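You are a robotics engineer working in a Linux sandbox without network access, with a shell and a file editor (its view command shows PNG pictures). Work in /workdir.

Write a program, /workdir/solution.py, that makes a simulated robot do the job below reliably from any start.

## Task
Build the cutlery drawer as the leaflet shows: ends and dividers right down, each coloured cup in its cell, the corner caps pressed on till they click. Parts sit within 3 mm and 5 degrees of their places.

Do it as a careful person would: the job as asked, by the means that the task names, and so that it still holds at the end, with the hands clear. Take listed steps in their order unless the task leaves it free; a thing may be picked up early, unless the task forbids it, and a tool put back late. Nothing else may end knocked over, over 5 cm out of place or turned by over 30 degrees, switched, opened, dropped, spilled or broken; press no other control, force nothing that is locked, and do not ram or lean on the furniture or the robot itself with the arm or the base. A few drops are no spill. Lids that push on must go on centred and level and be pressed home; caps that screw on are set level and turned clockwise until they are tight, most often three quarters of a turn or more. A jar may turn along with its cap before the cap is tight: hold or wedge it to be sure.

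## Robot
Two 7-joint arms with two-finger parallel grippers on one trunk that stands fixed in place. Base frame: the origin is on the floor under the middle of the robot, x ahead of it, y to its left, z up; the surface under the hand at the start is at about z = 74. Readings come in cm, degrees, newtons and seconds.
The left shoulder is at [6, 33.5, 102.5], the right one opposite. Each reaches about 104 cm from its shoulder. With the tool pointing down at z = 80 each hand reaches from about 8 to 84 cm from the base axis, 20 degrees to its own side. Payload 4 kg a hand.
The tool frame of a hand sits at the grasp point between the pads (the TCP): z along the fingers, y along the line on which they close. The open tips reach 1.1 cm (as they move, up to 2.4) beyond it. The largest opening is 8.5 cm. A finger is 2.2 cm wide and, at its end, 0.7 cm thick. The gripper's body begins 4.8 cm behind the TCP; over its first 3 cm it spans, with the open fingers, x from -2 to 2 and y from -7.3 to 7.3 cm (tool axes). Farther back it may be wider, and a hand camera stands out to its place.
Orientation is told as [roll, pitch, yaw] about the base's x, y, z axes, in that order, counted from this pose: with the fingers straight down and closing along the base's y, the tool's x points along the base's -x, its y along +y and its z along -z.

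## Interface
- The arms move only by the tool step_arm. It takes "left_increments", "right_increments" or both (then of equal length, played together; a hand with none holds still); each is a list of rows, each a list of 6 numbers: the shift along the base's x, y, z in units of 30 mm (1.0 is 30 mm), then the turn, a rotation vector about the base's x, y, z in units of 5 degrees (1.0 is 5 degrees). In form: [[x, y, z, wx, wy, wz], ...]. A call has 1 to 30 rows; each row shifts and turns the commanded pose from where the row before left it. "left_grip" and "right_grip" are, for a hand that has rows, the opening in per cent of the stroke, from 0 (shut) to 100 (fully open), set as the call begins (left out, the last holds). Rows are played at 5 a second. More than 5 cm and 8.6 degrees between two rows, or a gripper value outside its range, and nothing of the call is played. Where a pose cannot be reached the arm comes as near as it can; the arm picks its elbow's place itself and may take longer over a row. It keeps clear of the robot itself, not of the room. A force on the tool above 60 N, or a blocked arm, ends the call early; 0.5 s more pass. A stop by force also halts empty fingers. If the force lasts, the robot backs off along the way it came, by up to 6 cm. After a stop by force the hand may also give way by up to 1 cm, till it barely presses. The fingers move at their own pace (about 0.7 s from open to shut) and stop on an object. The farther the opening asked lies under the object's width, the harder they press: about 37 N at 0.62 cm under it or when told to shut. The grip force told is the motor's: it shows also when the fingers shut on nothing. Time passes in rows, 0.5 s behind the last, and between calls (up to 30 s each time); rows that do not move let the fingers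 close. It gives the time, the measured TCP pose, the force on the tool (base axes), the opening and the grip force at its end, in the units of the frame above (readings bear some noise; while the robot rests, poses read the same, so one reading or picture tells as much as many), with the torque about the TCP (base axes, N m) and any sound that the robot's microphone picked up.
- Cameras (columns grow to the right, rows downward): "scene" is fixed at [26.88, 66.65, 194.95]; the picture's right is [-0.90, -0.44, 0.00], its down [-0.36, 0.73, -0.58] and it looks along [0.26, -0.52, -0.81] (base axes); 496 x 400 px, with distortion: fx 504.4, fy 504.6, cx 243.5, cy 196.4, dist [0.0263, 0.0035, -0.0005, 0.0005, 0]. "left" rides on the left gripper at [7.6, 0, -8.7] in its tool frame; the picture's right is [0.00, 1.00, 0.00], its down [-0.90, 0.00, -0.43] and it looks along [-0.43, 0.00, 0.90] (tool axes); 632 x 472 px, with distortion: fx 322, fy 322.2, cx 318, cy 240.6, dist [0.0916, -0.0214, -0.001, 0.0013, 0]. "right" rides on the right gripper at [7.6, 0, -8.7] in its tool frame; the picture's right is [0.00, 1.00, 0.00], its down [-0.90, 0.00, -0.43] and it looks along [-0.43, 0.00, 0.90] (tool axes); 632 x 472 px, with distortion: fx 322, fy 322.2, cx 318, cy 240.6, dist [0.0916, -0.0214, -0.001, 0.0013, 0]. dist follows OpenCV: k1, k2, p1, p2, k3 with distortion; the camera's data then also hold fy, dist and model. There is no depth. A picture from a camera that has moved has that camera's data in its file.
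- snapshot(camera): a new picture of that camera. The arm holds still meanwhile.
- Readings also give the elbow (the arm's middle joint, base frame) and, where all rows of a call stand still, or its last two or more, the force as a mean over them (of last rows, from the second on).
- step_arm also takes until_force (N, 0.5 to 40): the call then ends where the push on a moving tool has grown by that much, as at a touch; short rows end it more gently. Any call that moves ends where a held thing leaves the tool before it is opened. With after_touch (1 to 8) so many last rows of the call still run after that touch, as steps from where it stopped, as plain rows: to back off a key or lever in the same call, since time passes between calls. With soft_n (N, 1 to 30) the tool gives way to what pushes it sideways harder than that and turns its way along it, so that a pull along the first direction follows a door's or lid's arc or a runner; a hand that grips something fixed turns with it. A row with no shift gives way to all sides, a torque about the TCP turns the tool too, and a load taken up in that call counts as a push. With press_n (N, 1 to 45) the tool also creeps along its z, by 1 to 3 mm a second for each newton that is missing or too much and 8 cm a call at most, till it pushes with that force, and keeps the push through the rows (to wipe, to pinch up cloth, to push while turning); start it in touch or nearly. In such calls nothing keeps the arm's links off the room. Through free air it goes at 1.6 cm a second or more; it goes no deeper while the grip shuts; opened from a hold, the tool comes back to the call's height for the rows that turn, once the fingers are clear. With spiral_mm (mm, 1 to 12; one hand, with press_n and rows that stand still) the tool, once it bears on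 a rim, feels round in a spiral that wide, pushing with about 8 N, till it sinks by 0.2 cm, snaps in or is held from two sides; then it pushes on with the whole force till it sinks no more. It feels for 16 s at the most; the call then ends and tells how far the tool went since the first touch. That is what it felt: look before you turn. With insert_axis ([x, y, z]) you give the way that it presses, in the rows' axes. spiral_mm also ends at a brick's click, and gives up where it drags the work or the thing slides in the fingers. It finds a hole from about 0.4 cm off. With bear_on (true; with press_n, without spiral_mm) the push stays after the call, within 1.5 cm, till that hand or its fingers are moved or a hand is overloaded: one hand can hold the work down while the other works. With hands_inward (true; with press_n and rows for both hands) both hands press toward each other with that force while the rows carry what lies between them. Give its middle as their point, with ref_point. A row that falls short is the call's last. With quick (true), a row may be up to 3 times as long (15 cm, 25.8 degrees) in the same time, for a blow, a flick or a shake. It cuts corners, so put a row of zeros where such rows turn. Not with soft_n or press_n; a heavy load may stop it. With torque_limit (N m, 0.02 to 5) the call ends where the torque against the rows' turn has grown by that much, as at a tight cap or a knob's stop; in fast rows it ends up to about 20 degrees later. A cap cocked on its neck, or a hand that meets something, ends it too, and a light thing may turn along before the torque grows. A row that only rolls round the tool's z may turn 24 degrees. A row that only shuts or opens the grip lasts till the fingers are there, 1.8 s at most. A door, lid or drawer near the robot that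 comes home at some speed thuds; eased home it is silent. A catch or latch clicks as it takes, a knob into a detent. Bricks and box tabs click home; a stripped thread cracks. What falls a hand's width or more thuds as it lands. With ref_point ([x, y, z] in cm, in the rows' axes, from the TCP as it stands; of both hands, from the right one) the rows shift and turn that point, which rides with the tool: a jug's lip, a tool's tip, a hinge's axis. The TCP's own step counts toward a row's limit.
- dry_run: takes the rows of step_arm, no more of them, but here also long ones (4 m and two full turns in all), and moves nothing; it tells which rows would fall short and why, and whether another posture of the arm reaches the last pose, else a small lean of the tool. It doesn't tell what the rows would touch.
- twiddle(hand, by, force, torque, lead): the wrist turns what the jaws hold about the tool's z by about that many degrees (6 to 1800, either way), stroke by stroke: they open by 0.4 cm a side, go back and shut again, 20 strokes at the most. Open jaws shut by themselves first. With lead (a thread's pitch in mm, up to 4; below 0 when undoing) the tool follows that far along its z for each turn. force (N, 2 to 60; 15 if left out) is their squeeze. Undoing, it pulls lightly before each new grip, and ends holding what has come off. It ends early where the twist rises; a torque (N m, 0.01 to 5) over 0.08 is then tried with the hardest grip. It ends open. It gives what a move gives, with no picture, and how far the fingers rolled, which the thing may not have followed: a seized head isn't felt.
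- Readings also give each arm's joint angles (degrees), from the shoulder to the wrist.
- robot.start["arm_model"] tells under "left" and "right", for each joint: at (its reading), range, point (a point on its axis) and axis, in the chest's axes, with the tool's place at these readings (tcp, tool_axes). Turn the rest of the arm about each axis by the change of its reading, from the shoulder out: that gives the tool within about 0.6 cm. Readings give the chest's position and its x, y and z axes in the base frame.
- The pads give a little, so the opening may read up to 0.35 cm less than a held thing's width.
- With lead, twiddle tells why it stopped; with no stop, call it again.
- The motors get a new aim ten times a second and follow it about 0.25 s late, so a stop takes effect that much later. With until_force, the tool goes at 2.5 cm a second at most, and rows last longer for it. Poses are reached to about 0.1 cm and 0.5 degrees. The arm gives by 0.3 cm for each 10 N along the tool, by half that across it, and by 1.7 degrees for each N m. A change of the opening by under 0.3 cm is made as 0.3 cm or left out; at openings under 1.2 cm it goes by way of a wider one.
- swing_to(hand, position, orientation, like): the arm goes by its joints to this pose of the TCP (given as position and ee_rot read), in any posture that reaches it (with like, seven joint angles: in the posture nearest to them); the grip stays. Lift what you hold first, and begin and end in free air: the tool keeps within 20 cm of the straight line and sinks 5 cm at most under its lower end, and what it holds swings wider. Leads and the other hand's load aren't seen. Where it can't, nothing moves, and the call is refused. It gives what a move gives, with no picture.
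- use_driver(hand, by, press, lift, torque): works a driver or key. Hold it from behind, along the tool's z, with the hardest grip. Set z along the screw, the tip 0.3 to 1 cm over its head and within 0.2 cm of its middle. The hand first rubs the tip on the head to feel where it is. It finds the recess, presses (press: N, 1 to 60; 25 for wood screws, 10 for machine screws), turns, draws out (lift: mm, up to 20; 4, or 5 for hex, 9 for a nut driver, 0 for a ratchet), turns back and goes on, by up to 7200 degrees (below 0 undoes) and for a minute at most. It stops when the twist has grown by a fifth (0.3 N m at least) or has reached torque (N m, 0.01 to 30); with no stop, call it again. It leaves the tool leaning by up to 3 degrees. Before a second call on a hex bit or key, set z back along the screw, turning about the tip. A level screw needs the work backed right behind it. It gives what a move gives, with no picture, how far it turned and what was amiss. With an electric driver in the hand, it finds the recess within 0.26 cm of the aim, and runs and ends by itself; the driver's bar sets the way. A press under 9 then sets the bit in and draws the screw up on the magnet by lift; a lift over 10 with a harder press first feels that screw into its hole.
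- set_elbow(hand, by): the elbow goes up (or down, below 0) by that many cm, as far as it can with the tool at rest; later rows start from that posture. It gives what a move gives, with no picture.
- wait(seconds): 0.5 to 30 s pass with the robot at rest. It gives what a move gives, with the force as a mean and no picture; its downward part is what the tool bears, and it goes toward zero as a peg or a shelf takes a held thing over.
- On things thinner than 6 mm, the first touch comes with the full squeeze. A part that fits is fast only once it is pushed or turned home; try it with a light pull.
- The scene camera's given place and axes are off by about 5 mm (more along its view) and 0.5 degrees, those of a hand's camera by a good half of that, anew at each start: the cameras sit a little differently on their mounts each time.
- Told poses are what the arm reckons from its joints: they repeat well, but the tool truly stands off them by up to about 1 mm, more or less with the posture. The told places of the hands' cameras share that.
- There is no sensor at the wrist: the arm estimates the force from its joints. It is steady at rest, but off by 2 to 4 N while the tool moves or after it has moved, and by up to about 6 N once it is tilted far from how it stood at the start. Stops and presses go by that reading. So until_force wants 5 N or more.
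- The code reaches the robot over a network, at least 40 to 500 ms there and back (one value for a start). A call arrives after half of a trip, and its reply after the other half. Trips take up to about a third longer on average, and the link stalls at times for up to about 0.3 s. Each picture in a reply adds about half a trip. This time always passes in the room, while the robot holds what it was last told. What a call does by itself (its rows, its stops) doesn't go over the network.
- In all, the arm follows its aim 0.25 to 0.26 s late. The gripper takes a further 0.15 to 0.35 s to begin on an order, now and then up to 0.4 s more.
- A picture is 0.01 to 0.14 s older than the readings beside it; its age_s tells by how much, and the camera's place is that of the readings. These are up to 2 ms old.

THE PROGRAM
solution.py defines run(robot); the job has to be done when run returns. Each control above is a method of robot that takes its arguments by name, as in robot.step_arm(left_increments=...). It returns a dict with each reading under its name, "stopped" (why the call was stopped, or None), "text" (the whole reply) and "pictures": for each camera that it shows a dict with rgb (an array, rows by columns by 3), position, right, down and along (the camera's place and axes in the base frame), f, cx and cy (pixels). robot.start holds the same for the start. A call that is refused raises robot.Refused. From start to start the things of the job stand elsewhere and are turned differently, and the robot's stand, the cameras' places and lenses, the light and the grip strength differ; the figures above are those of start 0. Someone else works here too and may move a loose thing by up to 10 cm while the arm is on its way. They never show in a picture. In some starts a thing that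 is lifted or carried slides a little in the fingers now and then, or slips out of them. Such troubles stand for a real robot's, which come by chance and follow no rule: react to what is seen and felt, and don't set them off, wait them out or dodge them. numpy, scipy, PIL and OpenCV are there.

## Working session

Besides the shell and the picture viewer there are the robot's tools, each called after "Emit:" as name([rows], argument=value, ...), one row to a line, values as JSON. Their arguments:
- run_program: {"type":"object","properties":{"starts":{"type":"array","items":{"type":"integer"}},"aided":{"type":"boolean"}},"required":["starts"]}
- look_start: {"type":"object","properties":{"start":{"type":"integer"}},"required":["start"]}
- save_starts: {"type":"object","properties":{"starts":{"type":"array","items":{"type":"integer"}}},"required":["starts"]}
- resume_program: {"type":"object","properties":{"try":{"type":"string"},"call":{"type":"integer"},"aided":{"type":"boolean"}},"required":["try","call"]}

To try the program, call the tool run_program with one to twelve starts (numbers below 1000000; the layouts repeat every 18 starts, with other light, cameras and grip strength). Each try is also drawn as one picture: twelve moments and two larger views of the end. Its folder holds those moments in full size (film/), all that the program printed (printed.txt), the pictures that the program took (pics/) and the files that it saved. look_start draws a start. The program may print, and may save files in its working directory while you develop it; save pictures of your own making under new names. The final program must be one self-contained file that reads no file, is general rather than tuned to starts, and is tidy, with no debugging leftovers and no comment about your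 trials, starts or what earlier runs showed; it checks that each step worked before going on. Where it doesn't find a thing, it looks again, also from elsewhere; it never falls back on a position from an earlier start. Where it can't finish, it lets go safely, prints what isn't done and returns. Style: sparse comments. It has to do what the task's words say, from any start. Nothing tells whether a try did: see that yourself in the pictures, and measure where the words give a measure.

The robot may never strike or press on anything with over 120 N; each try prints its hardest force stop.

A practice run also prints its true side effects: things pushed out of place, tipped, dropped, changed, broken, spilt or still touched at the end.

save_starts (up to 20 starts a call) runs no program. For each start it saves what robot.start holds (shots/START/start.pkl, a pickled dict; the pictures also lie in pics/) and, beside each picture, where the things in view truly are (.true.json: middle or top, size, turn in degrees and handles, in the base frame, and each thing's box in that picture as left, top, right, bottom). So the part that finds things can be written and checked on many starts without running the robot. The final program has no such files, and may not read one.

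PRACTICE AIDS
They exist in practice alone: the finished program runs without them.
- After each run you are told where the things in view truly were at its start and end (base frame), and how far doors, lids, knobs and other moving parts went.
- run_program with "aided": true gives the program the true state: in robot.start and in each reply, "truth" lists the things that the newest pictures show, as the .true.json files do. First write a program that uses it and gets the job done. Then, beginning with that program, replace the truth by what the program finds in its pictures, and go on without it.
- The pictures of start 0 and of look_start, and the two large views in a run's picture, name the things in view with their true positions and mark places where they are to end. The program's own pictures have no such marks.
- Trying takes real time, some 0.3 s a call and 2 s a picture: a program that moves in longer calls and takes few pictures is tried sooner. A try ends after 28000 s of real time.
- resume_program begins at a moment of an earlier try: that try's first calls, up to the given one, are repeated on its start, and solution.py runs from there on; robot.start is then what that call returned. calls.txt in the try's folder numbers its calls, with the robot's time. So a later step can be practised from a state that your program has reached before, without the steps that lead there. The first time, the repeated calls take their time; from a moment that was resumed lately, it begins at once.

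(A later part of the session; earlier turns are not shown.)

```bash
cd /workdir/dev; cat z9.py; cat rep.py; cat sc.py; cat dbghead.py; ls /workdir; ls /workdir/* | head -50
```

```text
exec(open('rep.py').read())
print(load('061_start140'))
ims=[]
for i in (31,32,33,36,37,70):
    v=view(i); W=thaw(ST[i]['things'])
    im=overlay(v,[W[0],W[2]],[t for t in W if t.T is not None],1); im=np.ascontiguousarray(im); cv2.putText(im,str(i),(5,20),0,0.7,(255,0,0),2); ims.append(im)
cv2.imwrite('../pics/z.png',np.vstack([np.hstack(ims[i:i+2]) for i in range(0,len(ims),2)])[...,::-1])
print(ST[32]['hold'], gap(ST[32]['hold'],pose(R=DOWN)))
exec(open('off.py').read())
def load(run):
    global ST,MK,FILES
    d=glob.glob('../runs/'+run)[0]
    ST,MK=pickle.load(open(d+'/state.pkl','rb'))
    FILES=[f for f in sorted(glob.glob(d+'/pics/*.png'),key=lambda f:int(os.path.basename(f).split('_')[0])) if not os.path.basename(f).startswith('000')]
    return len(ST),len(FILES)
def thaw(fr):
    W=[]
    for s in fr:
        t=Thing(s['name'],s['kind'],s['T'],paint=s['paint']); t.lost=s['lost']; t.seat=s['seat']; W.append(t)
    for t,s in zip(W,fr):
        if s['rider']: W[0].riders.append(t)
    return W
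def view(i):
    s=ST[i]; c=Camera(); c.error=s['error']; c.table_tone=s['tone']
    v=View(loadpic(FILES[i]),c,s['width']); v.blockers=[(hand_shape(round(s['mate'][1],1)),s['mate'][0],0.3)]
    return v
def crop(v,things,scene,at,size=150,scale=3):
    im=overlay(v,things,scene,scale)[::-1,::-1]; u=(v.project(np.array([at]))[0][0]*scale).astype(int); h=int(size*scale/2)
    im=cv2.copyMakeBorder(im,h,h,h,h,cv2.BORDER_CONSTANT); u=np.clip(u,0,(632*scale-1,472*scale-1)).astype(int)
    return np.ascontiguousarray(im[u[1]:u[1]+2*h,u[0]:u[0]+2*h][::-1,::-1])
# brief of runs: python3 sc.py 031
import sys,glob,re
for d in sorted(glob.glob('../runs/'+sys.argv[1]+'*')):
    L=open(d+'/log.txt').read().split('\n'); print('#####',d[8:],'layout',int(d.split('start')[1])%18,'snaps',sum('snap' in l for l in L),[l for l in L if l.startswith('==')][-1])
    step='';n=0;cf=0;seen={};shown=0
    for k,l in enumerate(L):
        if l.startswith('=='):
            if (n>8 or cf>20) and shown<40: print('   ',step,'measures',n,'cannot',cf); shown+=1
            step=l[:26];n=0;cf=0
        n+=l.startswith('   at'); cf+='cannot follow' in l
        if re.search(r'!!|search|miss| short \[|blocked|limit|unwound|Traceback|Error|shove',l) or l.startswith(' plan') and ' seat ' not in l:
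            key=re.sub(r'[-\d.\s]','',l); seen[key]=seen.get(key,0)+1
            if seen[key]<=3 and shown<40: print('  ',k,re.sub(r'\s+',' ',l.strip())[:130]); shown+=1
    r=[float(re.search(r'\[ *(\S+)',l).group(1)) for l in L if 'review' in l and '[' in l]
    print('   review min',min(r or [0]),len(r))
import pickle, time
np.set_printoptions(precision=2, suppress=True, linewidth=200)
def dbg(*a):
    with open('log.txt', 'a') as f: print(*[round(float(x), 2) if isinstance(x, (float, np.floating)) else x for x in a], file=f)
DEBUG = False
STATES = []
MARKS = []
def freeze(things):
    sh = [t for t in things if t.kind == 'shell']
    return [dict(name=t.name, kind=t.kind, paint=t.paint, T=t.T, lost=t.lost, seat=t.seat, rider=bool(sh) and t in sh[0].riders) for t in things]
def dump(arm):
    STATES.append(dict(hand=arm.hand, things=freeze(arm.things), error=arm.camera.error, tone=arm.camera.table_tone, width=arm.width, mate=(arm.mate.T, arm.mate.width),
                       load=arm.things.index(arm.load) if arm.load else None, hold=arm.hold))
    pickle.dump((STATES, MARKS), open('state.pkl', 'wb'))
def checkpoint(b, step):
    MARKS.append(dict(step=[s is step for s in b.steps].index(True), things=freeze(b.things), cams=[(a.camera.error, a.camera.table_tone) for a in b.arms], spots=b.table, clock=b.arms[0].clock))
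    pickle.dump((STATES, MARKS), open('state.pkl', 'wb'))
dev
pics
runs
shots
solution.py
start0
/workdir/solution.py

/workdir/dev:
b_cap.py
b_one.py
b_press.py
bend.py
c1.py
d1.py
d2.py
d3.py
dbg.py
dbghead.py
e1.py
e10.py
e11.py
e2.py
e3.py
e4.py
e5.py
e6.py
e7.py
e8.py
e9.py
ed1.py
ed10.py
ed2.py
ed3.py
ed4.py
ed5.py
ed6.py
ed7.py
ed8.py
ed9.py
fin.py
final.py
fit0.py
fit8.pkl
geo.py
h1.py
h2.py
h3.py
h4.py
j1.py
lib0.py
log.txt
m1.py
m2.py
m3.py
m4.py
```

```bash
cd /workdir/dev; sed -n 255,325p src/g_job.py; cat src/e_arms.py
```

```text
        entry = (PIN_TOP if thing.kind == "cap" else RIM) - goal[2, 3]
        stages = {"cap": (-0.9,), "cup": (entry - 2, 0), "long": (entry - 0.9, 3.1, 1.6, -0.35)}
        stages = stages.get(thing.kind, (entry - 0.9, 2.5, -0.35))
        stopped, guided, tolerance, was, balks = False, False, 0.11, np.inf, 0

        def aim(height):
            T = raised(self.shell.T @ goal, height)
            if guided:
                T[:2, 3] = thing.T[:2, 3] + np.clip(T[:2, 3] - thing.T[:2, 3], -0.1, 0.1)
            return T @ arm.hold

        def on_pin():
            return "snap" in arm.heard or offset_from(thing, self.shell.T @ goal)[0] < 0.3

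        arm.travel(aim(entry + arm.headroom() + 0.4))
        watched = self.watch(arm.mate, thing, entry + arm.headroom() - 0.2, 3 * len(thing.mishaps) - 3)
        for _ in range(26):
            # between its walls a part cannot be beside its place, whatever the little that shows of the shell says
            guided = thing.kind != "cap" and offset_from(thing, self.shell.T @ goal)[0] < entry - 0.5
            self.measure(arm, watched, 0.1 if guided else 1.0)
            high, low, aside = offset_from(thing, self.shell.T @ goal)
            dbg("   at", high, low, aside, gap(thing.T, self.shell.T @ goal))  # dbg
            balked = high > was - 0.3
            balks += balked
            if guided and high < (0.35 if thing.kind == "cup" else 0.14) + 0.1 * (stopped or balked) and aside < 1.0:
                return
            if not fits_in(self.shell.T @ place @ arm.hold, ((arm.width, 0),), self.known(thing), -0.1):
                raise Trouble(f"the {thing.name} has slid too far in the fingers")
            if balks > 5:
                break
            outside = low > entry - 0.25 or thing.kind == "cap"
            if low < entry + 0.3 and (outside or aside > 0.6 + 0.4 * guided):
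                arm.line(raised(arm.T, entry + 0.8 - low), 0.8)
                goal, guided = shift(*next(nudges, NUDGES[0])) @ place, False
                height = entry + 0.8
            elif outside and high < entry + 1.3 and aside < tolerance and high - low < 2 * tolerance:
                height = stages[0]
            elif outside:
                height, tolerance = entry + 0.8, tolerance + 0.025
            elif balked or stopped and not guided or high - low > (0.9 if thing.kind == "long" else 0.5):
                height = high + 0.9
            else:
                height = next(h for h in stages if h < low - 0.6 or h == stages[-1])
            if posture(arm.hand, aim(height))[0] > STRETCH + 0.7:
                raise Trouble(f"the place of the {thing.name} is out of reach")
            if height > high - 0.2 or height > entry:
                stopped, was = arm.line(aim(height), 0.8, 2), np.inf
                continue
            was = high
            brink = aim(min(low, max(height + 0.9, 0.9 if thing.kind == "cap" else 0.4)))
            stopped = arm.play(between(arm.T, brink, 0.45) + between(brink, aim(height), 0.15) + [aim(height)],
                               until_force=12 if guided else 8)
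            if thing.kind == "cap" and not on_pin():
                dbg("   spiral from", offset_from(thing, self.shell.T @ goal)[0])  # dbg
                arm.play([arm.T] * 4, press_n=10, spiral_mm=3, insert_axis=[0, 0, -1])
            if thing.kind == "cap": dbg("   cap at", *offset_from(thing, self.shell.T @ goal))  # dbg
            if thing.kind == "cap" and on_pin():
                return
        raise Trouble(f"the {thing.name} does not go in")

    def let_go(self, arm):
        arm.load = None
        arm.grip(arm.grasp.width + LET_GO)
        clear = raised(arm.T, arm.grasp.depth + 1)
        arm.play(between(arm.T, clear, 0.8) + between(clear, within_reach(arm.hand, raised(arm.T, 9)), 2))

    def put_down(self, arm, T):
        thing = arm.load
        arm.travel(raised(T, arm.headroom() + 0.7 + arm.fumbles) @ arm.hold)
        if thing.kind not in ROUND:
            with contextlib.suppress(Trouble):
# ---------------------------------------------------------------- the arms

SHOULDER = {"left": np.array([6.0, 33.5, 102.5]), "right": np.array([6.0, -33.5, 102.5])}
SIDE = {"left": 1, "right": -1}
UPPER_ARM, FOREARM, WRIST, STRETCH, STOOP, OPEN = 42.08, 31.43, 30.95, 72.6, 9.0, 8.5
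PARKING, ELBOW_UP = np.array([31, 70, 100]), [-54, 21, 0, 89, 0, 70, 0]
HAND_BALLS = np.array([(0, 3, -1, 3), (0, -3, -1, 3), (0, 3, -6, 4), (0, -3, -6, 4), (0, 0, -11, 5.5), (7.5, 0, -10, 4),
                       (-5, 0, -10, 3.5), (0, 0, -18, 5.5), (6, 0, -16, 4.5), (0, 0, -25, 5.5), (0, 0, -31, 6.5)])
# extra height, a bow toward the robot, and whether the tool stands upright on the way
DETOURS = ((0, 0, 0), (0, 0, 1), (4, 0, 0), (0, 10, 0), (4, 8, 1), (9, 0, 0), (5, 10, 0), (9, 0, 1), (15, 0, 0), (11, 12, 1),
           (5, 22, 0), (5, 22, 1), (21, 8, 0), (17, 20, 1))


class Trouble(Exception):
    pass


FAULTS = (Trouble, ValueError, IndexError, cv2.error)


def tool_pose(p, twist=0.0, swing=(0, 0, 0)):
    return pose(p, rot(swing) @ rot(Z * twist) @ DOWN)


def twist_and_swing(T):
    axis = np.array([T[1, 2], -T[0, 2], 0.0])
    swing = axis / max(norm(axis), 1e-9) * np.degrees(np.arccos(np.clip(-T[2, 2], -1, 1)))
    return yaw_of(rot(-swing) @ T[:3, :3] @ DOWN), swing


def viewing(target, heading, elevation, distance, roll=0.0, pan=0.0):
    """The tool pose whose camera has the target just clear of the fingers."""
    R = rot(Z * heading) @ rot(Y * (elevation - 64.5)) @ DOWN @ MOUNT[:3, :3] @ rot(Z * roll)
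    return pose(np.asarray(target) + distance * (0.17 * R[:, 1] - R[:, 2]), R @ rot(Y * pan)) @ inv(MOUNT)


def posture(hand, T):
    """With the elbow up: the shoulder-wrist distance, the wrist's bend, its roll from the stop, and the elbow."""
    span = T[..., :3, 3] - WRIST * T[..., :3, 2] - SHOULDER[hand]
    length = np.linalg.norm(span, axis=-1, keepdims=True)
    along = np.clip((UPPER_ARM ** 2 - FOREARM ** 2 + length ** 2) / (2 * length), 0, UPPER_ARM - 0.1)
    elbow = span * along / length + unit(Z - span * span[..., 2:] / length ** 2) * np.sqrt(UPPER_ARM ** 2 - along ** 2)
    x, y, z = np.einsum("...i,...ij->j...", unit(elbow - span), T[..., :3, :3])
    return length[..., 0], np.degrees(np.arctan2(np.hypot(x, y), -z)), np.degrees(np.arctan2(y, x)) % 360, SHOULDER[hand] + elbow


def reach_limits(height):
    """How near and how far the wrist may be at that height over the shoulder; nearer, the upper arm tips over."""
    near = STOOP + np.sqrt(np.maximum(FOREARM ** 2 - (UPPER_ARM - 1 - height) ** 2, 0))
    return near, np.sqrt(np.maximum(STRETCH ** 2 - height ** 2, 0))


def strain(hand, T):
    """How awkward poses are for an arm; infinite where they are out of reach."""
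    length, bend, roll, _ = posture(hand, T)
    span = T[..., :3, 3] - WRIST * T[..., :3, 2] - SHOULDER[hand]
    cramp = reach_limits(span[..., 2])[0] - np.linalg.norm(span[..., :2], axis=-1)
    spare = 180 - abs(roll - 180)
    excesses = ((length - 68) / 3, (35 - bend) / 12, (70 - spare) / 35, (cramp + 2) / 4)
    cost = sum(np.maximum(0, excess) ** 2 for excess in excesses)
    return np.where((26 < length) & (length < STRETCH) & (cramp < 6) & (10 < bend) & (bend < 112) & (spare > 16), cost, np.inf)


def within_reach(hand, T):
    span = T[:3, 3] - WRIST * T[:3, 2] - SHOULDER[hand]
    near, far = reach_limits(span[2])
    return shift(*unit(span[:2]) * (np.clip(norm(span[:2]), near, far - 0.01) - norm(span[:2]))) @ T


def balls(hand, T, elbow=None):
    """An arm as spheres: x, y, z and radius."""
    elbow = posture(hand, T)[3] if elbow is None else elbow
    links = np.r_[np.linspace(T[:3, 3] - WRIST * T[:3, 2], elbow, 5)[1:], np.linspace(elbow, SHOULDER[hand], 5)[1:]]
    return np.r_[np.c_[apply(T, HAND_BALLS[:, :3]), HAND_BALLS[:, 3]], np.c_[links, np.full(len(links), 6.0)]]


def ball_gap(A, B):
    return (np.linalg.norm(A[:, None, :3] - B[:, :3], axis=2) - A[:, 3:] - B[:, 3]).min()


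def clearance(points, things, most=3.0):
    """The least distance of the points from the things, if under `most`."""
    for thing in things:
        shape, corners = thing.shape, apply(thing.T, thing.shape.corners)
        near = points[points[:, 2] < corners[:, 2].max() + most]
        near = apply(inv(thing.T), near[((near > corners.min(0) - most) & (near < corners.max(0) + most)).all(1)])
        near = near[((near > shape.lo - most) & (near < shape.hi + most)).all(1)]
        if len(near):
            most = min(most, shape.distance(near).min())
        if most <= 0:
            break
    return most


def cells(points):
    """Where points lie on a map of the table, a centimetre to the cell."""
    return tuple(np.clip(np.round(points[..., axis] + 100).astype(int), 0, 229) for axis in (0, 1))


def terrain(things):
    heights = np.full((230, 230), TABLE, np.float32)
    for thing in things:
        points = apply(thing.T, thing.shape.skin)
        np.maximum.at(heights, cells(points), points[:, 2])
    return heights


def arched(heights):
    """The lowest arch over the heights."""
    steps = np.arange(len(heights))
    piers = [0]
    while piers[-1] < steps[-1]:
        at = piers[-1]
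        piers.append(at + 1 + np.argmax((heights[at + 1:] - heights[at]) / (steps[at + 1:] - at)))
    return np.interp(steps, piers, heights[piers])


def between(A, B, step, angle=8.0):
    change = gap(A, B)
    count = int(max(norm(change[:3]) / step, norm(change[3:]) / angle)) + 1
    return [moved(A, change * (i + 1) / count) for i in range(count)]


def rows_of(poses):
    return [(gap(A, B) / (3, 3, 3, 5, 5, 5)).tolist() for A, B in zip(poses, poses[1:])]


class Arm:
    """One arm, its camera and what it holds. Every move starts from the measured pose."""

    def __init__(self, robot, hand, things):
        self.robot, self.hand, self.things = robot, hand, things
        self.camera, self.mate, self.last_view, self.heard = Camera(), None, None, ""
        self.load, self.grasp, self.hold, self.squeezed, self.fumbles = None, None, None, OPEN, 0
        self.read(robot.start)

    def read(self, reply):
        hand = self.hand
        turned = Rotation.from_euler("xyz", reply[hand + "_ee_rot"], degrees=True).as_matrix()
        self.put(pose(reply[hand + "_position"], turned @ DOWN))
        self.width = reply[hand + "_width"]
        self.force = np.array(reply[hand + "_contact_force"])
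        self.joints = np.array(reply[hand + "_joint angles"])
        self.roll, self.flipped = 180 - SIDE[hand] * self.joints[6], self.joints[5] < 0
        self.elbow = np.array(reply[hand + "_elbow"])
        self.heard += str(reply.get("heard", ""))
        self.clock = reply["clock"]  # dbg

    def put(self, T):
        self.T = T
        if self.load:
            self.load.T = T @ inv(self.hold)

    @contextlib.contextmanager
    def supposed_at(self, T):
        before = self.T
        self.put(T)
        try:
            yield
        finally:
            self.put(before)

    def slack(self):
        """How far the load may have shifted and turned in the fingers."""
        if self.load.kind == "cap":
            return self.load.loosened((0.05, 0.05, 0.3, 1.0, 1.0, 0.1))
        return self.load.loosened((0.3, 0.08, 0.3, 0.6, 2.2, 0.6), self.T[:3, :3])

    def headroom(self):
        """How high the load is carried over things: about as far as it can slide down in the fingers."""
        return max(1.8, self.grasp.depth * self.grasp.seats - 0.3)

    def take(self, thing, grasp):
        self.load, self.grasp, self.hold, self.fumbles = thing, grasp, grasp.T, 0

    def drop(self):
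        """Notes that the load has gone from the fingers."""
        thing, self.load = self.load, None
        thing.lost = True
        dbg("    dropped at", thing.T[:3, 3])  # dbg
        raise Trouble(f"the {thing.name} slipped out")

    def play(self, poses, width=None, **options):
        """Runs through the poses; tells whether something stopped the arm."""
        rows = rows_of([self.T] + poses)
        if width is not None:
            options[self.hand + "_grip"] = float(np.clip(width / OPEN * 100, 0, 100))
        for first in range(0, len(rows), 30):
            try:
                reply = self.robot.step_arm(**{self.hand + "_increments": rows[first:first + 30]}, **options)
            except self.robot.Refused as refusal:
                raise Trouble(f"a move was refused: {refusal}") from None
            self.read(reply)
            self.mate.read(reply)
            if reply["stopped"] or "heard" in reply: dbg("   ", self.hand, reply["clock"], str(reply["stopped"]).replace("the force on the tool changed by as much as was asked; the commanded pose now lies on the row's line, as far along as the tool got", "force")[:170], reply.get("heard", ""), self.force, self.width)  # dbg
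            for arm in (self, self.mate):
                if arm.load and (arm.width < arm.squeezed - 0.3 or arm is self and "left the tool" in str(reply["stopped"])):
                    arm.drop()
            if reply["stopped"]:
                return True
            if norm(gap(self.T, poses[min(first + 30, len(rows)) - 1])[:3]) > 3:
                dbg("    short", [l for l in reply["text"].split("\n") if "row" in l], reply[self.hand + "_joint angles"])  # dbg
                return True
        return False

    def line(self, goal, step=2.0, rest=1, **options):
        return self.play(between(self.T, goal, step) + [goal] * rest, **options)

    def grip(self, width):
        self.play([self.T] * 2, width)
        self.squeezed = self.width

    def look(self):
        picture = self.robot.snapshot(camera=self.hand)["pictures"][self.hand]
        view = View(picture, self.camera, self.width)
        view.blockers = [(hand_shape(round(self.mate.width, 1)), self.mate.T, 0.3)]
        if self.last_view and norm(gap(self.last_view.tool, view.tool)) < 0.3:
            view.error = self.last_view.error
        self.last_view = view
        self.put(view.tool)
        dump(self)  # dbg
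        return view

    def imagine(self, T):
        view = copy.copy(self.last_view)
        view.tool, view.error, view.width = T, np.zeros(6), self.width if self.load else OPEN
        view.blockers = [(hand_shape(round(self.mate.width, 1)), self.mate.T, 0.3)]
        return view

    def obstacles(self):
        return [t for t in self.things if t is not self.load and not t.lost]

    def apart(self, poses):
        """How near the arm and its load come to the other arm."""
        mate = balls(self.mate.hand, self.mate.T, self.mate.elbow)
        load = apply(inv(self.hold), self.load.shape.skin[::20]) if self.load else np.zeros((1, 3))
        return min(ball_gap(np.r_[balls(self.hand, T), np.c_[apply(T, load), np.zeros(len(load))]], mate) for T in poses)

    def skin(self, width):
        """Points on the hand and its load, in the tool's axes."""
        hand = hand_shape(round(width, 1)).skin
        return np.r_[hand, apply(inv(self.hold), self.load.shape.skin[::2])] if self.load else hand

    def room(self, poses, width):
        """How near the hand and its load come to the things and the table."""
        skin = self.skin(width)
        points = np.vstack([apply(T, skin) for T in poses])
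        return min(clearance(points, self.obstacles()), points[:, 2].min() - TABLE)

    def can_follow(self, poses):
        some = poses[::-1][::len(poses) // 30 + 1][::-1]
        try:
            return "short" not in self.robot.dry_run(**{self.hand + "_increments": rows_of([self.T] + some)})["text"]
        except self.robot.Refused:
            return False

    def route(self, goal, width, least_bend=0):
        """Up, across and down, a load as low as is safe, with the wrist turning the way its stop allows."""
        (twist, swing), (last_twist, last_swing) = twist_and_swing(self.T), twist_and_swing(goal)
        spin = last_twist - twist
        spin += 360 * round(((posture(self.hand, goal)[2] + 180 * self.flipped) % 360 - self.roll - spin) / 360)
        start, end, skin = self.T[:3, 3], goal[:3, 3], self.skin(width)
        near_things = min(self.room([self.T], width), self.room([goal], width), 1.3) - 0.3
        near_mate = min(self.apart([self.T, goal]) - 0.3, 3)
        floor = cv2.dilate(terrain(self.obstacles()), cv2.getStructuringElement(cv2.MORPH_ELLIPSE, (7, 7)))
        floor = floor + self.headroom() if self.load else np.maximum(floor + 2.5, TABLE + 9)
        pace, twirl = (2.2, 4.4) if self.load else (4.4, 8.0)
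        for lift, inward, upright in DETOURS:
            turning = abs(spin) + (norm(swing) + norm(last_swing) if upright else norm(last_swing - swing))
            count = int(max((norm(end - start) + 2 * inward) / pace, turning / twirl)) + 2
            shares = np.linspace(0, 1, count + 1)
            across = [within_reach(self.hand, tool_pose(start + (end - start) * s - X * inward * bow, twist + spin * s,
                                                        (swing + (last_swing - swing) * s) * (1 - upright * bow)))
                      for s, bow in zip(shares, np.sin(np.pi * shares))]
            lifts = arched(np.array([max(lift, (floor[cells(p)] - p[:, 2]).max()) for p in (apply(T, skin) for T in across)]))
            across = [within_reach(self.hand, raised(T, height)) for T, height in zip(across, lifts)]
            up, down = between(self.T, across[0], min(pace, 3)), between(across[-1], goal, min(pace, 3))
            across = [T for A, B in zip(across, across[1:]) for T in between(A, B, 4.8, 8.5)]
            path = up + up[-1:] * int(lifts[0] > 0.5) + across + across[-1:] * int(lifts[-1] > 0.5) + down
            bends = posture(self.hand, np.array([self.T] + path))[1]
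            bent = bends.min() >= min(least_bend, bends[0] - 3, bends[-1] - 3)
            if bent and self.apart(path) > near_mate and self.room(path, width) > near_things:
                if self.can_follow(path):
                    return path
                dbg("    cannot follow", self.hand, lift, inward, upright)  # dbg
        return None

    def follow(self, path, width=None):
        """Goes along a route; tells whether the hand got there."""
        stopped = self.play(path + path[-1:], width)
        if stopped and not self.load:
            self.line(self.T @ shift(z=-2))
        miss = gap(self.T, path[-1])
        if norm(self.elbow - posture(self.hand, self.T)[3]) > 18 or self.joints[1] < 5 or self.flipped: dbg("    elbow off", self.hand, self.clock, self.elbow, posture(self.hand, self.T)[3], self.joints, self.T[:3, 3])  # dbg
        if norm(miss[:3]) > 1.0 or norm(miss[3:]) > 3: dbg("    travel miss", self.hand, miss, self.roll, posture(self.hand, path[-1])[:3])  # dbg
        return not stopped and norm(miss[:3]) < 1.0 and norm(miss[3:]) < 3

    def visit(self, goal):
        """Tries once to get the open hand to a pose, without straightening the wrist, which may flip it."""
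        if self.flipped:
            self.park()
        free = strain(self.hand, goal) < np.inf and self.apart([goal]) > 3 and self.room([goal], OPEN) > 2
        path = free and self.route(goal, OPEN, 17)
        return bool(path) and self.follow(path, OPEN)

    def travel(self, goal, width=None):
        for _ in range(4):
            if self.flipped:
                self.park()
            if not self.mate.load and self.apart([goal]) < 4:
                self.mate.park()
            widest = max(self.width, width or 0)
            path = self.route(goal, widest, 14) or self.route(goal, widest)
            if path and self.follow(path, width):
                return
            if not path and not self.mate.load and not self.mate.parked():
                self.mate.park()
            elif not path and self.load:
                break
            elif not path and self.parked():
                self.unwind()
            elif not path:
                self.park()
        raise Trouble(f"the {self.hand} hand has no free way")

    def parked(self):
        return norm(self.T[:3, 3] - PARKING * (1, SIDE[self.hand], 1)) < 2

    def sidestep(self, goal):
        """A short straight way that gains room from the other arm, or else ground toward the goal."""
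        twist, swing = twist_and_swing(self.T)
        ends = [within_reach(self.hand, tool_pose(self.T[:3, 3] + 8 * unit(np.array(way)), twist, swing * share))
                for way in itertools.product((-1, 0, 1), repeat=3) for share in (1, 0.6)]
        near_mate, near_things = min(self.apart([self.T]) - 0.3, 2), min(self.room([self.T], self.width), 2.5) - 0.3
        ends.sort(key=lambda T: norm(gap(T, goal)[:3]) / 2 - min(self.apart([T]), 8) + min(strain(self.hand, T), 12) / 4)
        for path in (between(self.T, end, 2.5) for end in ends[:30]):
            if self.apart(path) > near_mate and self.room(path, self.width) > near_things and self.can_follow(path):
                return path
        return None

    def park(self, tries=9):
        """Takes an empty hand out of the way; if the other one bars it, the two give way by turns."""
        for attempt in range(tries):
            if self.parked() or self.load:
                break
            twist = 45 * SIDE[self.hand] + np.clip(self.roll, 70, 290) + 180 * self.flipped
            goal = tool_pose(PARKING * (1, SIDE[self.hand], 1), twist)
            if attempt % 2:
                self.mate.park(1)
            if path := self.route(goal, self.width) or self.sidestep(goal):
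                self.follow(path)
        twisted = self.flipped or self.joints[1] < 0 or norm(self.elbow - posture(self.hand, self.T)[3]) > 17
        if twisted and self.parked() and not self.load:
            self.unwind()

    def unwind(self):
        """Swings a parked arm into the posture that the plans count on."""
        with contextlib.suppress(self.robot.Refused):
            self.read(self.robot.swing_to(hand=self.hand, position=(PARKING * (1.0, SIDE[self.hand], 1)).tolist(),
                                          orientation=[0, 0, -135 * SIDE[self.hand]], like=ELBOW_UP))
        dbg("    unwound", self.hand, self.joints)  # dbg
```

```bash
cd /workdir/dev; cat src/a_base.py src/c_fit.py
```

```text
"""Builds the cutlery drawer: finds the parts with the hand cameras, fits their edges and sets them in."""
import collections
import contextlib
import copy
import functools
import itertools

import cv2
import numpy as np
from scipy.optimize import minimize
from scipy.spatial.transform import Rotation

X, Y, Z = np.eye(3)
DOWN = np.diag([-1.0, 1.0, -1.0])
HANDS = ("left", "right")
TABLE = 74.0


def rot(vec):
    return cv2.Rodrigues(np.radians(np.asarray(vec, float)))[0]


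def rotvec(R):
    return Rotation.from_matrix(R).as_rotvec(degrees=True)


def pose(p=(0, 0, 0), R=None):
    T = np.eye(4)
    T[:3, 3] = p
    if R is not None:
        T[:3, :3] = R
    return T


def shift(x=0.0, y=0.0, z=0.0):
    return pose((x, y, z))


def raised(T, height):
    return shift(z=height) @ T


def turn(x=0.0, y=0.0, z=0.0):
    return pose(R=rot((x, y, z)))


def standing(x, y, yaw, z=TABLE):
    return pose((x, y, z), rot(Z * yaw))


def inv(T):
    return pose(-T[:3, :3].T @ T[:3, 3], T[:3, :3].T)


def apply(T, P):
    return np.asarray(P, float) @ T[:3, :3].T + T[:3, 3]


def moved(T, step):
    """T shifted by step[:3] and turned about its own origin by step[3:], in the outer axes."""
    return pose(T[:3, 3] + step[:3], rot(step[3:]) @ T[:3, :3])


def gap(A, B):
    """The step that takes A to B."""
    return np.r_[B[:3, 3] - A[:3, 3], rotvec(B[:3, :3] @ A[:3, :3].T)]


def yaw_of(T):
    return np.degrees(np.arctan2(T[1, 0], T[0, 0]))


def tilt_of(T):
    return np.degrees(np.arccos(np.clip(T[2, 2], -1, 1)))


def norm(v):
    return float(np.linalg.norm(v))


def unit(v):
    return v / np.maximum(np.linalg.norm(v, axis=-1, keepdims=True), 1e-9)
# ---------------------------------------------------------------- edge fitting

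MOUNT = pose((7.626, 0, -8.617), rot(Z * 90) @ rot(X * -25.5))
ON_TABLE = (1.0, 1.0, 0.02, 0.05, 0.05, 4.0)
ANYHOW = (1.0, 1.0, 1.0, 6.0, 6.0, 6.0)
TO_TONES = np.float32([(1, 0, 1 / 3), (-1, -1, 1 / 3), (0, 1, 1 / 3)])


class Thing:
    """A shape with a pose, and riders that move with it."""

    def __init__(self, name, kind, T=None, paint=None):
        self.name, self.kind, self.place, self.paint = name, kind, T, paint or kind
        self.shape, self.lost, self.riders, self.seat = SHAPES[kind], False, [], None
        self.loose, self.axes = ON_TABLE, np.eye(3)
        self.mishaps, self.strayed = [], False

    @contextlib.contextmanager
    def loosened(self, loose, axes=np.eye(3)):
        """Says how far a fit may shift and turn it, in these axes."""
        before, self.loose, self.axes = (self.loose, self.axes), loose, axes
        try:
            yield
        finally:
            self.loose, self.axes = before

    @property
    def T(self):
        return self.place

    @T.setter
    def T(self, T):
        self.place = T
        for rider in self.riders:
            rider.T = T @ rider.seat


class Camera:
    """What a hand camera's mount is off by, and how far its edges bleed into the dark (px)."""

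    def __init__(self):
        self.error = np.zeros(7)
        self.table_tone = np.array([0.17, -0.3, 4.8])


def edge_field(logs, full):
    """Sharp edges, one from `full` on, times the cosine and sine of twice their direction."""
    dx, dy = cv2.Sobel(logs, cv2.CV_32F, 1, 0, scale=1 / 8), cv2.Sobel(logs, cv2.CV_32F, 0, 1, scale=1 / 8)
    field = np.dstack([(dy * dy - dx * dx).sum(2), -2 * (dx * dy).sum(2)])
    power = np.linalg.norm(field, axis=2) + 1e-9
    ridge = np.sqrt(power) - 0.9 * cv2.GaussianBlur(np.sqrt(power), (0, 0), 1.3)
    return field * (np.clip(ridge / full, 0, 1) / power)[..., None]


class View:
    def __init__(self, picture, camera, width):
        self.picture, self.camera, self.width = picture, camera, width
        self.image = np.ascontiguousarray(picture["rgb"], np.uint8)
        axes = Rotation.from_matrix(np.stack([picture[k] for k in ("right", "down", "along")], 1)).as_matrix()
        self.tool = pose(picture["position"], axes) @ inv(MOUNT)
        self.error = np.zeros(6)
        self.sway = (0.03, 0.04)
        self.blockers = []

    @property
    def eye(self):
        return moved(self.tool, self.error) @ moved(MOUNT, self.camera.error[:6])

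    def logs(self):
        return np.log(cv2.GaussianBlur(np.float32(self.image), (0, 0), 0.8) + 8)

    def edges(self):
        return edge_field(self.logs, 0.025)

    def clear(self):
        """Ten where the camera's own hand is out of the way."""
        p, (rows, columns) = self.picture, self.image.shape[:2]
        u, v = np.meshgrid(np.linspace(0, columns, 80), np.linspace(0, rows, 60))
        far = apply(MOUNT, np.c_[(u.ravel() - p["cx"]) / p["f"], (v.ravel() - p["cy"]) / p["f"], np.ones(u.size)] * 30)
        hidden = hand_shape(round(self.width, 1), False).hides(far, MOUNT[:3, 3], 0.25).reshape(u.shape)
        return cv2.resize(np.uint8(~hidden) * 10, (columns, rows))

    def sample(self, layer, points):
        """A layer's values at the points, and whether they are in view."""
        uv, inside = self.project(points)
        flat = uv.reshape(-1, uv.shape[-2], 2).astype(np.float32)
        values = cv2.remap(layer, flat, None, cv2.INTER_LINEAR, borderMode=cv2.BORDER_REPLICATE)
        clear = cv2.remap(self.clear, flat, None, cv2.INTER_LINEAR).reshape(inside.shape) > 9
        return values.reshape(inside.shape + layer.shape[2:]), inside & clear

    def tones(self, points):
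        logs, inside = self.sample(self.logs, points)
        return logs @ TO_TONES, inside

    def scale(self, points):
        """Pixels to a centimetre at the points."""
        return self.picture["f"] / np.linalg.norm(points - self.eye[:3, 3], axis=1)

    def pixels(self, local):
        p = self.picture
        depth = np.maximum(local[..., 2], 0.5)
        x, y = local[..., 0] / depth, local[..., 1] / depth
        r2 = np.minimum(x * x + y * y, 2.0)
        k1, k2, p1, p2, k3 = p["dist"]
        scale = 1 + r2 * (k1 + r2 * (k2 + r2 * k3))
        return np.stack([p["f"] * (x * scale + 2 * p1 * x * y + p2 * (r2 + 2 * x * x)) + p["cx"],
                         p["fy"] * (y * scale + 2 * p2 * x * y + p1 * (r2 + 2 * y * y)) + p["cy"]], -1)

    def project(self, points, border=5):
        local = apply(inv(self.eye), points)
        uv = self.pixels(local)
        size = np.array(self.image.shape[1::-1])
        return uv, (local[..., 2] > 3) & (uv > border).all(-1) & (uv < size - 1 - border).all(-1)

    def visible(self, points, things, own=None):
        eye = self.eye[:3, 3]
        keep = np.flatnonzero(self.project(points)[1])
        solids = [(t.shape, t.T, -0.03 if t is own else 0.1) for t in things] + self.blockers
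        solids.append((hand_shape(round(self.width, 1), False), moved(self.tool, self.error), 0.06))
        for shape, T, pad in solids:
            back = inv(T)
            keep = keep[~shape.hides(apply(back, points[keep]), apply(back, eye), pad)]
        return keep

    def edge_offsets(self, uv, normals, reach):
        """Distance along each normal to the strongest edge nearby, its strength and its sign."""
        far = np.ceil(reach.max()) + 1.5
        steps = np.arange(-far, far + 0.01, 0.5)
        along = np.stack([-normals[:, 1], normals[:, 0]], 1)
        profile = 0
        for aside in (-1.2, 0, 1.2):
            at = ((uv + along * aside)[:, None] + normals[:, None] * steps[:, None]).astype(np.float32)
            profile = profile + cv2.remap(self.image, at, None, cv2.INTER_CUBIC, borderMode=cv2.BORDER_REPLICATE) / 3
        slope = (profile[:, 4:] + profile[:, 3:-1] - profile[:, 1:-3] - profile[:, :-4]) / 2
        g = np.linalg.norm(slope, axis=2)
        peaks = (g[:, 1:-1] >= g[:, :-2]) & (g[:, 1:-1] > g[:, 2:])
        spread = (steps[3:-3] / reach[:, None]) ** 2
        score = peaks * g[:, 1:-1] * np.exp(-spread) * (spread <= 1)
        row, best = np.arange(len(uv)), score.argmax(1) + 1
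        a, b, c = g[row, best - 1], g[row, best], g[row, best + 1]
        offset = steps[best + 2] + np.clip(0.25 * (a - c) / np.minimum(a - 2 * b + c, -1e-6), -0.5, 0.5)
        strength = b * (score.max(1) > 0) * 140 / (60 + profile[row, best + 2].mean(1))
        return offset, strength, np.sign(slope[row, best].sum(1))


def outline(view, thing, things, inner=0.9):
    """The edge points of a thing that a view should show, with their directions and weights."""
    shape, T = thing.shape, thing.T
    points, dirs = apply(T, shape.points), shape.dirs @ T[:3, :3].T
    normals = shape.normals @ T[:3, :3].T
    sight = view.eye[:3, 3] - points
    sight /= np.linalg.norm(sight, axis=1, keepdims=True)
    facing = np.einsum("nij,nj->ni", normals, sight)
    is_rod = ~normals[:, 1].any(1)
    out = normals.sum(1)
    side = np.cross(dirs, sight)
    foreshortening = np.linalg.norm(side, axis=1)
    side /= np.maximum(foreshortening, 1e-6)[:, None]
    side *= np.where(np.where(is_rod, shape.normals[:, 0, 2], (side * out).sum(1)) < 0, -1, 1)[:, None]
    silhouette = (facing.min(1) < 0) | is_rod
    bulge = np.where(silhouette[:, None], side, out * 0.707)
    solid = points + np.where(is_rod[:, None], bulge * shape.radii[:, None], 0)
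    points = points + (bulge - np.where(is_rod[:, None], 0, out)) * shape.radii[:, None]
    weights = shape.weights * np.where(silhouette, np.where(np.abs(facing).min(1) < 0.1, 0.6, 1.0), inner)
    usable = ((facing.max(1) > 0.06) | is_rod) & (foreshortening > 0.25) & (silhouette | (facing.min(1) > 0.15))
    if thing.kind == "pads":
        return points, dirs, shape.weights
    keep = np.flatnonzero(usable)
    keep = keep[view.visible(solid[keep], things, thing)]
    return points[keep], dirs[keep], weights[keep]


def outlines(view, thing, things, inner=0.9, without=()):
    """The same for a thing together with its riders."""
    parts = [thing] + [rider for rider in thing.riders if rider not in without]
    return map(np.concatenate, zip(*(outline(view, part, things, inner) for part in parts)))


def edge_gains(view, points, dirs):
    """Where edge points show, their normals there, and how far they move along these as the points shift."""
    eye = view.eye
    local = apply(inv(eye), points)
    uv = view.pixels(local)
    along = unit(view.pixels(local + 0.01 * dirs @ eye[:3, :3]) - uv)
    normals = np.stack([-along[:, 1], along[:, 0]], 1)
    gain = np.stack([((view.pixels(local + 1e-3 * a) - uv) * normals).sum(1) * 1e3 for a in np.eye(3)], 1)
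    return uv, normals, gain @ eye[:3, :3].T


def edge_terms(view, points, dirs, reach):
    uv, normals, gain = edge_gains(view, points, dirs)
    offset, strength, sign = view.edge_offsets(uv, normals, reach)
    return gain, offset + view.camera.error[6] * sign, strength, sign


def motion_terms(gain, points, T, axes):
    return np.c_[gain @ axes, np.radians(np.cross(points - T[:3, 3], gain)) @ axes]


def insight(view, thing, scene):
    """The information on a thing's pose that a view would give."""
    points, dirs, weights = outline(view, thing, scene, 0.2)
    J = motion_terms(edge_gains(view, points, dirs)[2], points, thing.T, thing.axes)
    return J.T @ (J * weights[:, None]) / 2


def doubt(information, thing):
    """How far off a thing's corners may be with that much information."""
    J = motion_terms(np.tile(np.eye(3), (8, 1)), np.repeat(apply(thing.T, thing.shape.corners), 3, 0), thing.T, thing.axes)
    return np.sqrt(np.trace(J @ np.linalg.solve(information + np.diag(np.power(thing.loose, -2.0)), J.T)) / 8)


def fit(views, free, scene=(), reaches=(5, 4, 3, 2, 2), calibrate=False, steady=False):
    """Moves the free things (and the views a little) till their edges lie on those of the pictures."""
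    scene = list(free) + [t for t in scene if t not in free]
    priors = [t.T for t in free]
    cameras = list(dict.fromkeys(v.camera for v in views)) if calibrate else []
    pads = Thing("pads", "pads")
    first_view = 6 * len(free)
    first_camera = first_view + 6 * len(views)
    for reach in reaches:
        state = np.concatenate([(gap(T0, t.T).reshape(2, 3) @ t.axes).ravel() for t, T0 in zip(free, priors)]
                               + [v.error * (not steady) for v in views] + [c.error for c in cameras])
        stiffness = np.concatenate([t.loose for t in free] + [np.repeat(v.sway, 3) for v in views]
                                   + [np.full(7, 0.3)] * len(cameras)) ** -2.0
        H, b = np.diag(stiffness), -stiffness * state
        for j, view in enumerate(views):
            tool = pads.T = moved(view.tool, view.error)
            for i, thing in enumerate(list(free) + [pads] * (calibrate and view.width > 8.4)):
                points, dirs, weights = outlines(view, thing, scene, 0.2, free)
                if len(points) < 4:
                    continue
                pixels = 2 + (reach - 2) * np.clip(view.scale(points) / 7, 1, 1 if thing is pads else 3)
                gain, offset, strength, sign = edge_terms(view, points, dirs, pixels)
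                w = np.clip((strength - 8) / 25, 0, 1) * weights / (1 + (offset / (0.35 * pixels)) ** 2) ** 2 * 2
                terms, slots = [], []
                if thing is not pads:
                    terms += [motion_terms(gain, points, thing.T, thing.axes), -motion_terms(gain, points, tool, np.eye(3))]
                    slots += [6 * i + np.arange(6), first_view + 6 * j + np.arange(6)]
                if calibrate:
                    terms += [-motion_terms(gain, points, view.eye, tool[:3, :3]), -sign[:, None]]
                    slots.append(first_camera + 7 * cameras.index(view.camera) + np.arange(7))
                J, slots = np.hstack(terms), np.concatenate(slots)
                H[np.ix_(slots, slots)] += J.T @ (J * w[:, None])
                b[slots] += J.T @ (w * offset)
        step = np.linalg.solve(H, b)
        for i, thing in enumerate(free):
            thing.T = moved(thing.T, (step[6 * i:6 * i + 6].reshape(2, 3) @ thing.axes.T).ravel())
        for j, view in enumerate(views):
            view.error = view.error + step[first_view + 6 * j:][:6] * (not steady)
        for k, camera in enumerate(cameras):
            camera.error = camera.error + step[first_camera + 7 * k:][:7]


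def find_pads(view):
    """A first guess of a camera's place on its mount, from where it sees the open fingers."""
    shape = SHAPES["pads"]
    grey = cv2.GaussianBlur(np.log(np.float32(view.image).mean(2) + 15), (0, 0), 1.2)
    slope = np.dstack([cv2.Sobel(grey, cv2.CV_32F, 1, 0), cv2.Sobel(grey, cv2.CV_32F, 0, 1)])
    local = apply(inv(MOUNT), shape.points)
    along = view.pixels(local + 0.01 * shape.dirs @ MOUNT[:3, :3]) - view.pixels(local)
    normals = np.stack([-along[:, 1], along[:, 0]], 1) / np.linalg.norm(along, axis=1, keepdims=True)
    offsets = np.array(list(itertools.product(np.linspace(-0.7, 0.7, 29), repeat=3)))
    scores = []
    for some in np.split(offsets, 29):
        uv = view.pixels(local - (some @ MOUNT[:3, :3])[:, None]).astype(np.float32)
        scores.append(np.minimum(np.abs((cv2.remap(slope, uv, None, cv2.INTER_LINEAR) * normals).sum(2)), 1.0).mean(1))
    view.camera.error[:3] = offsets[np.argmax(np.concatenate(scores) - 0.05 * (offsets ** 2).sum(1))]
```

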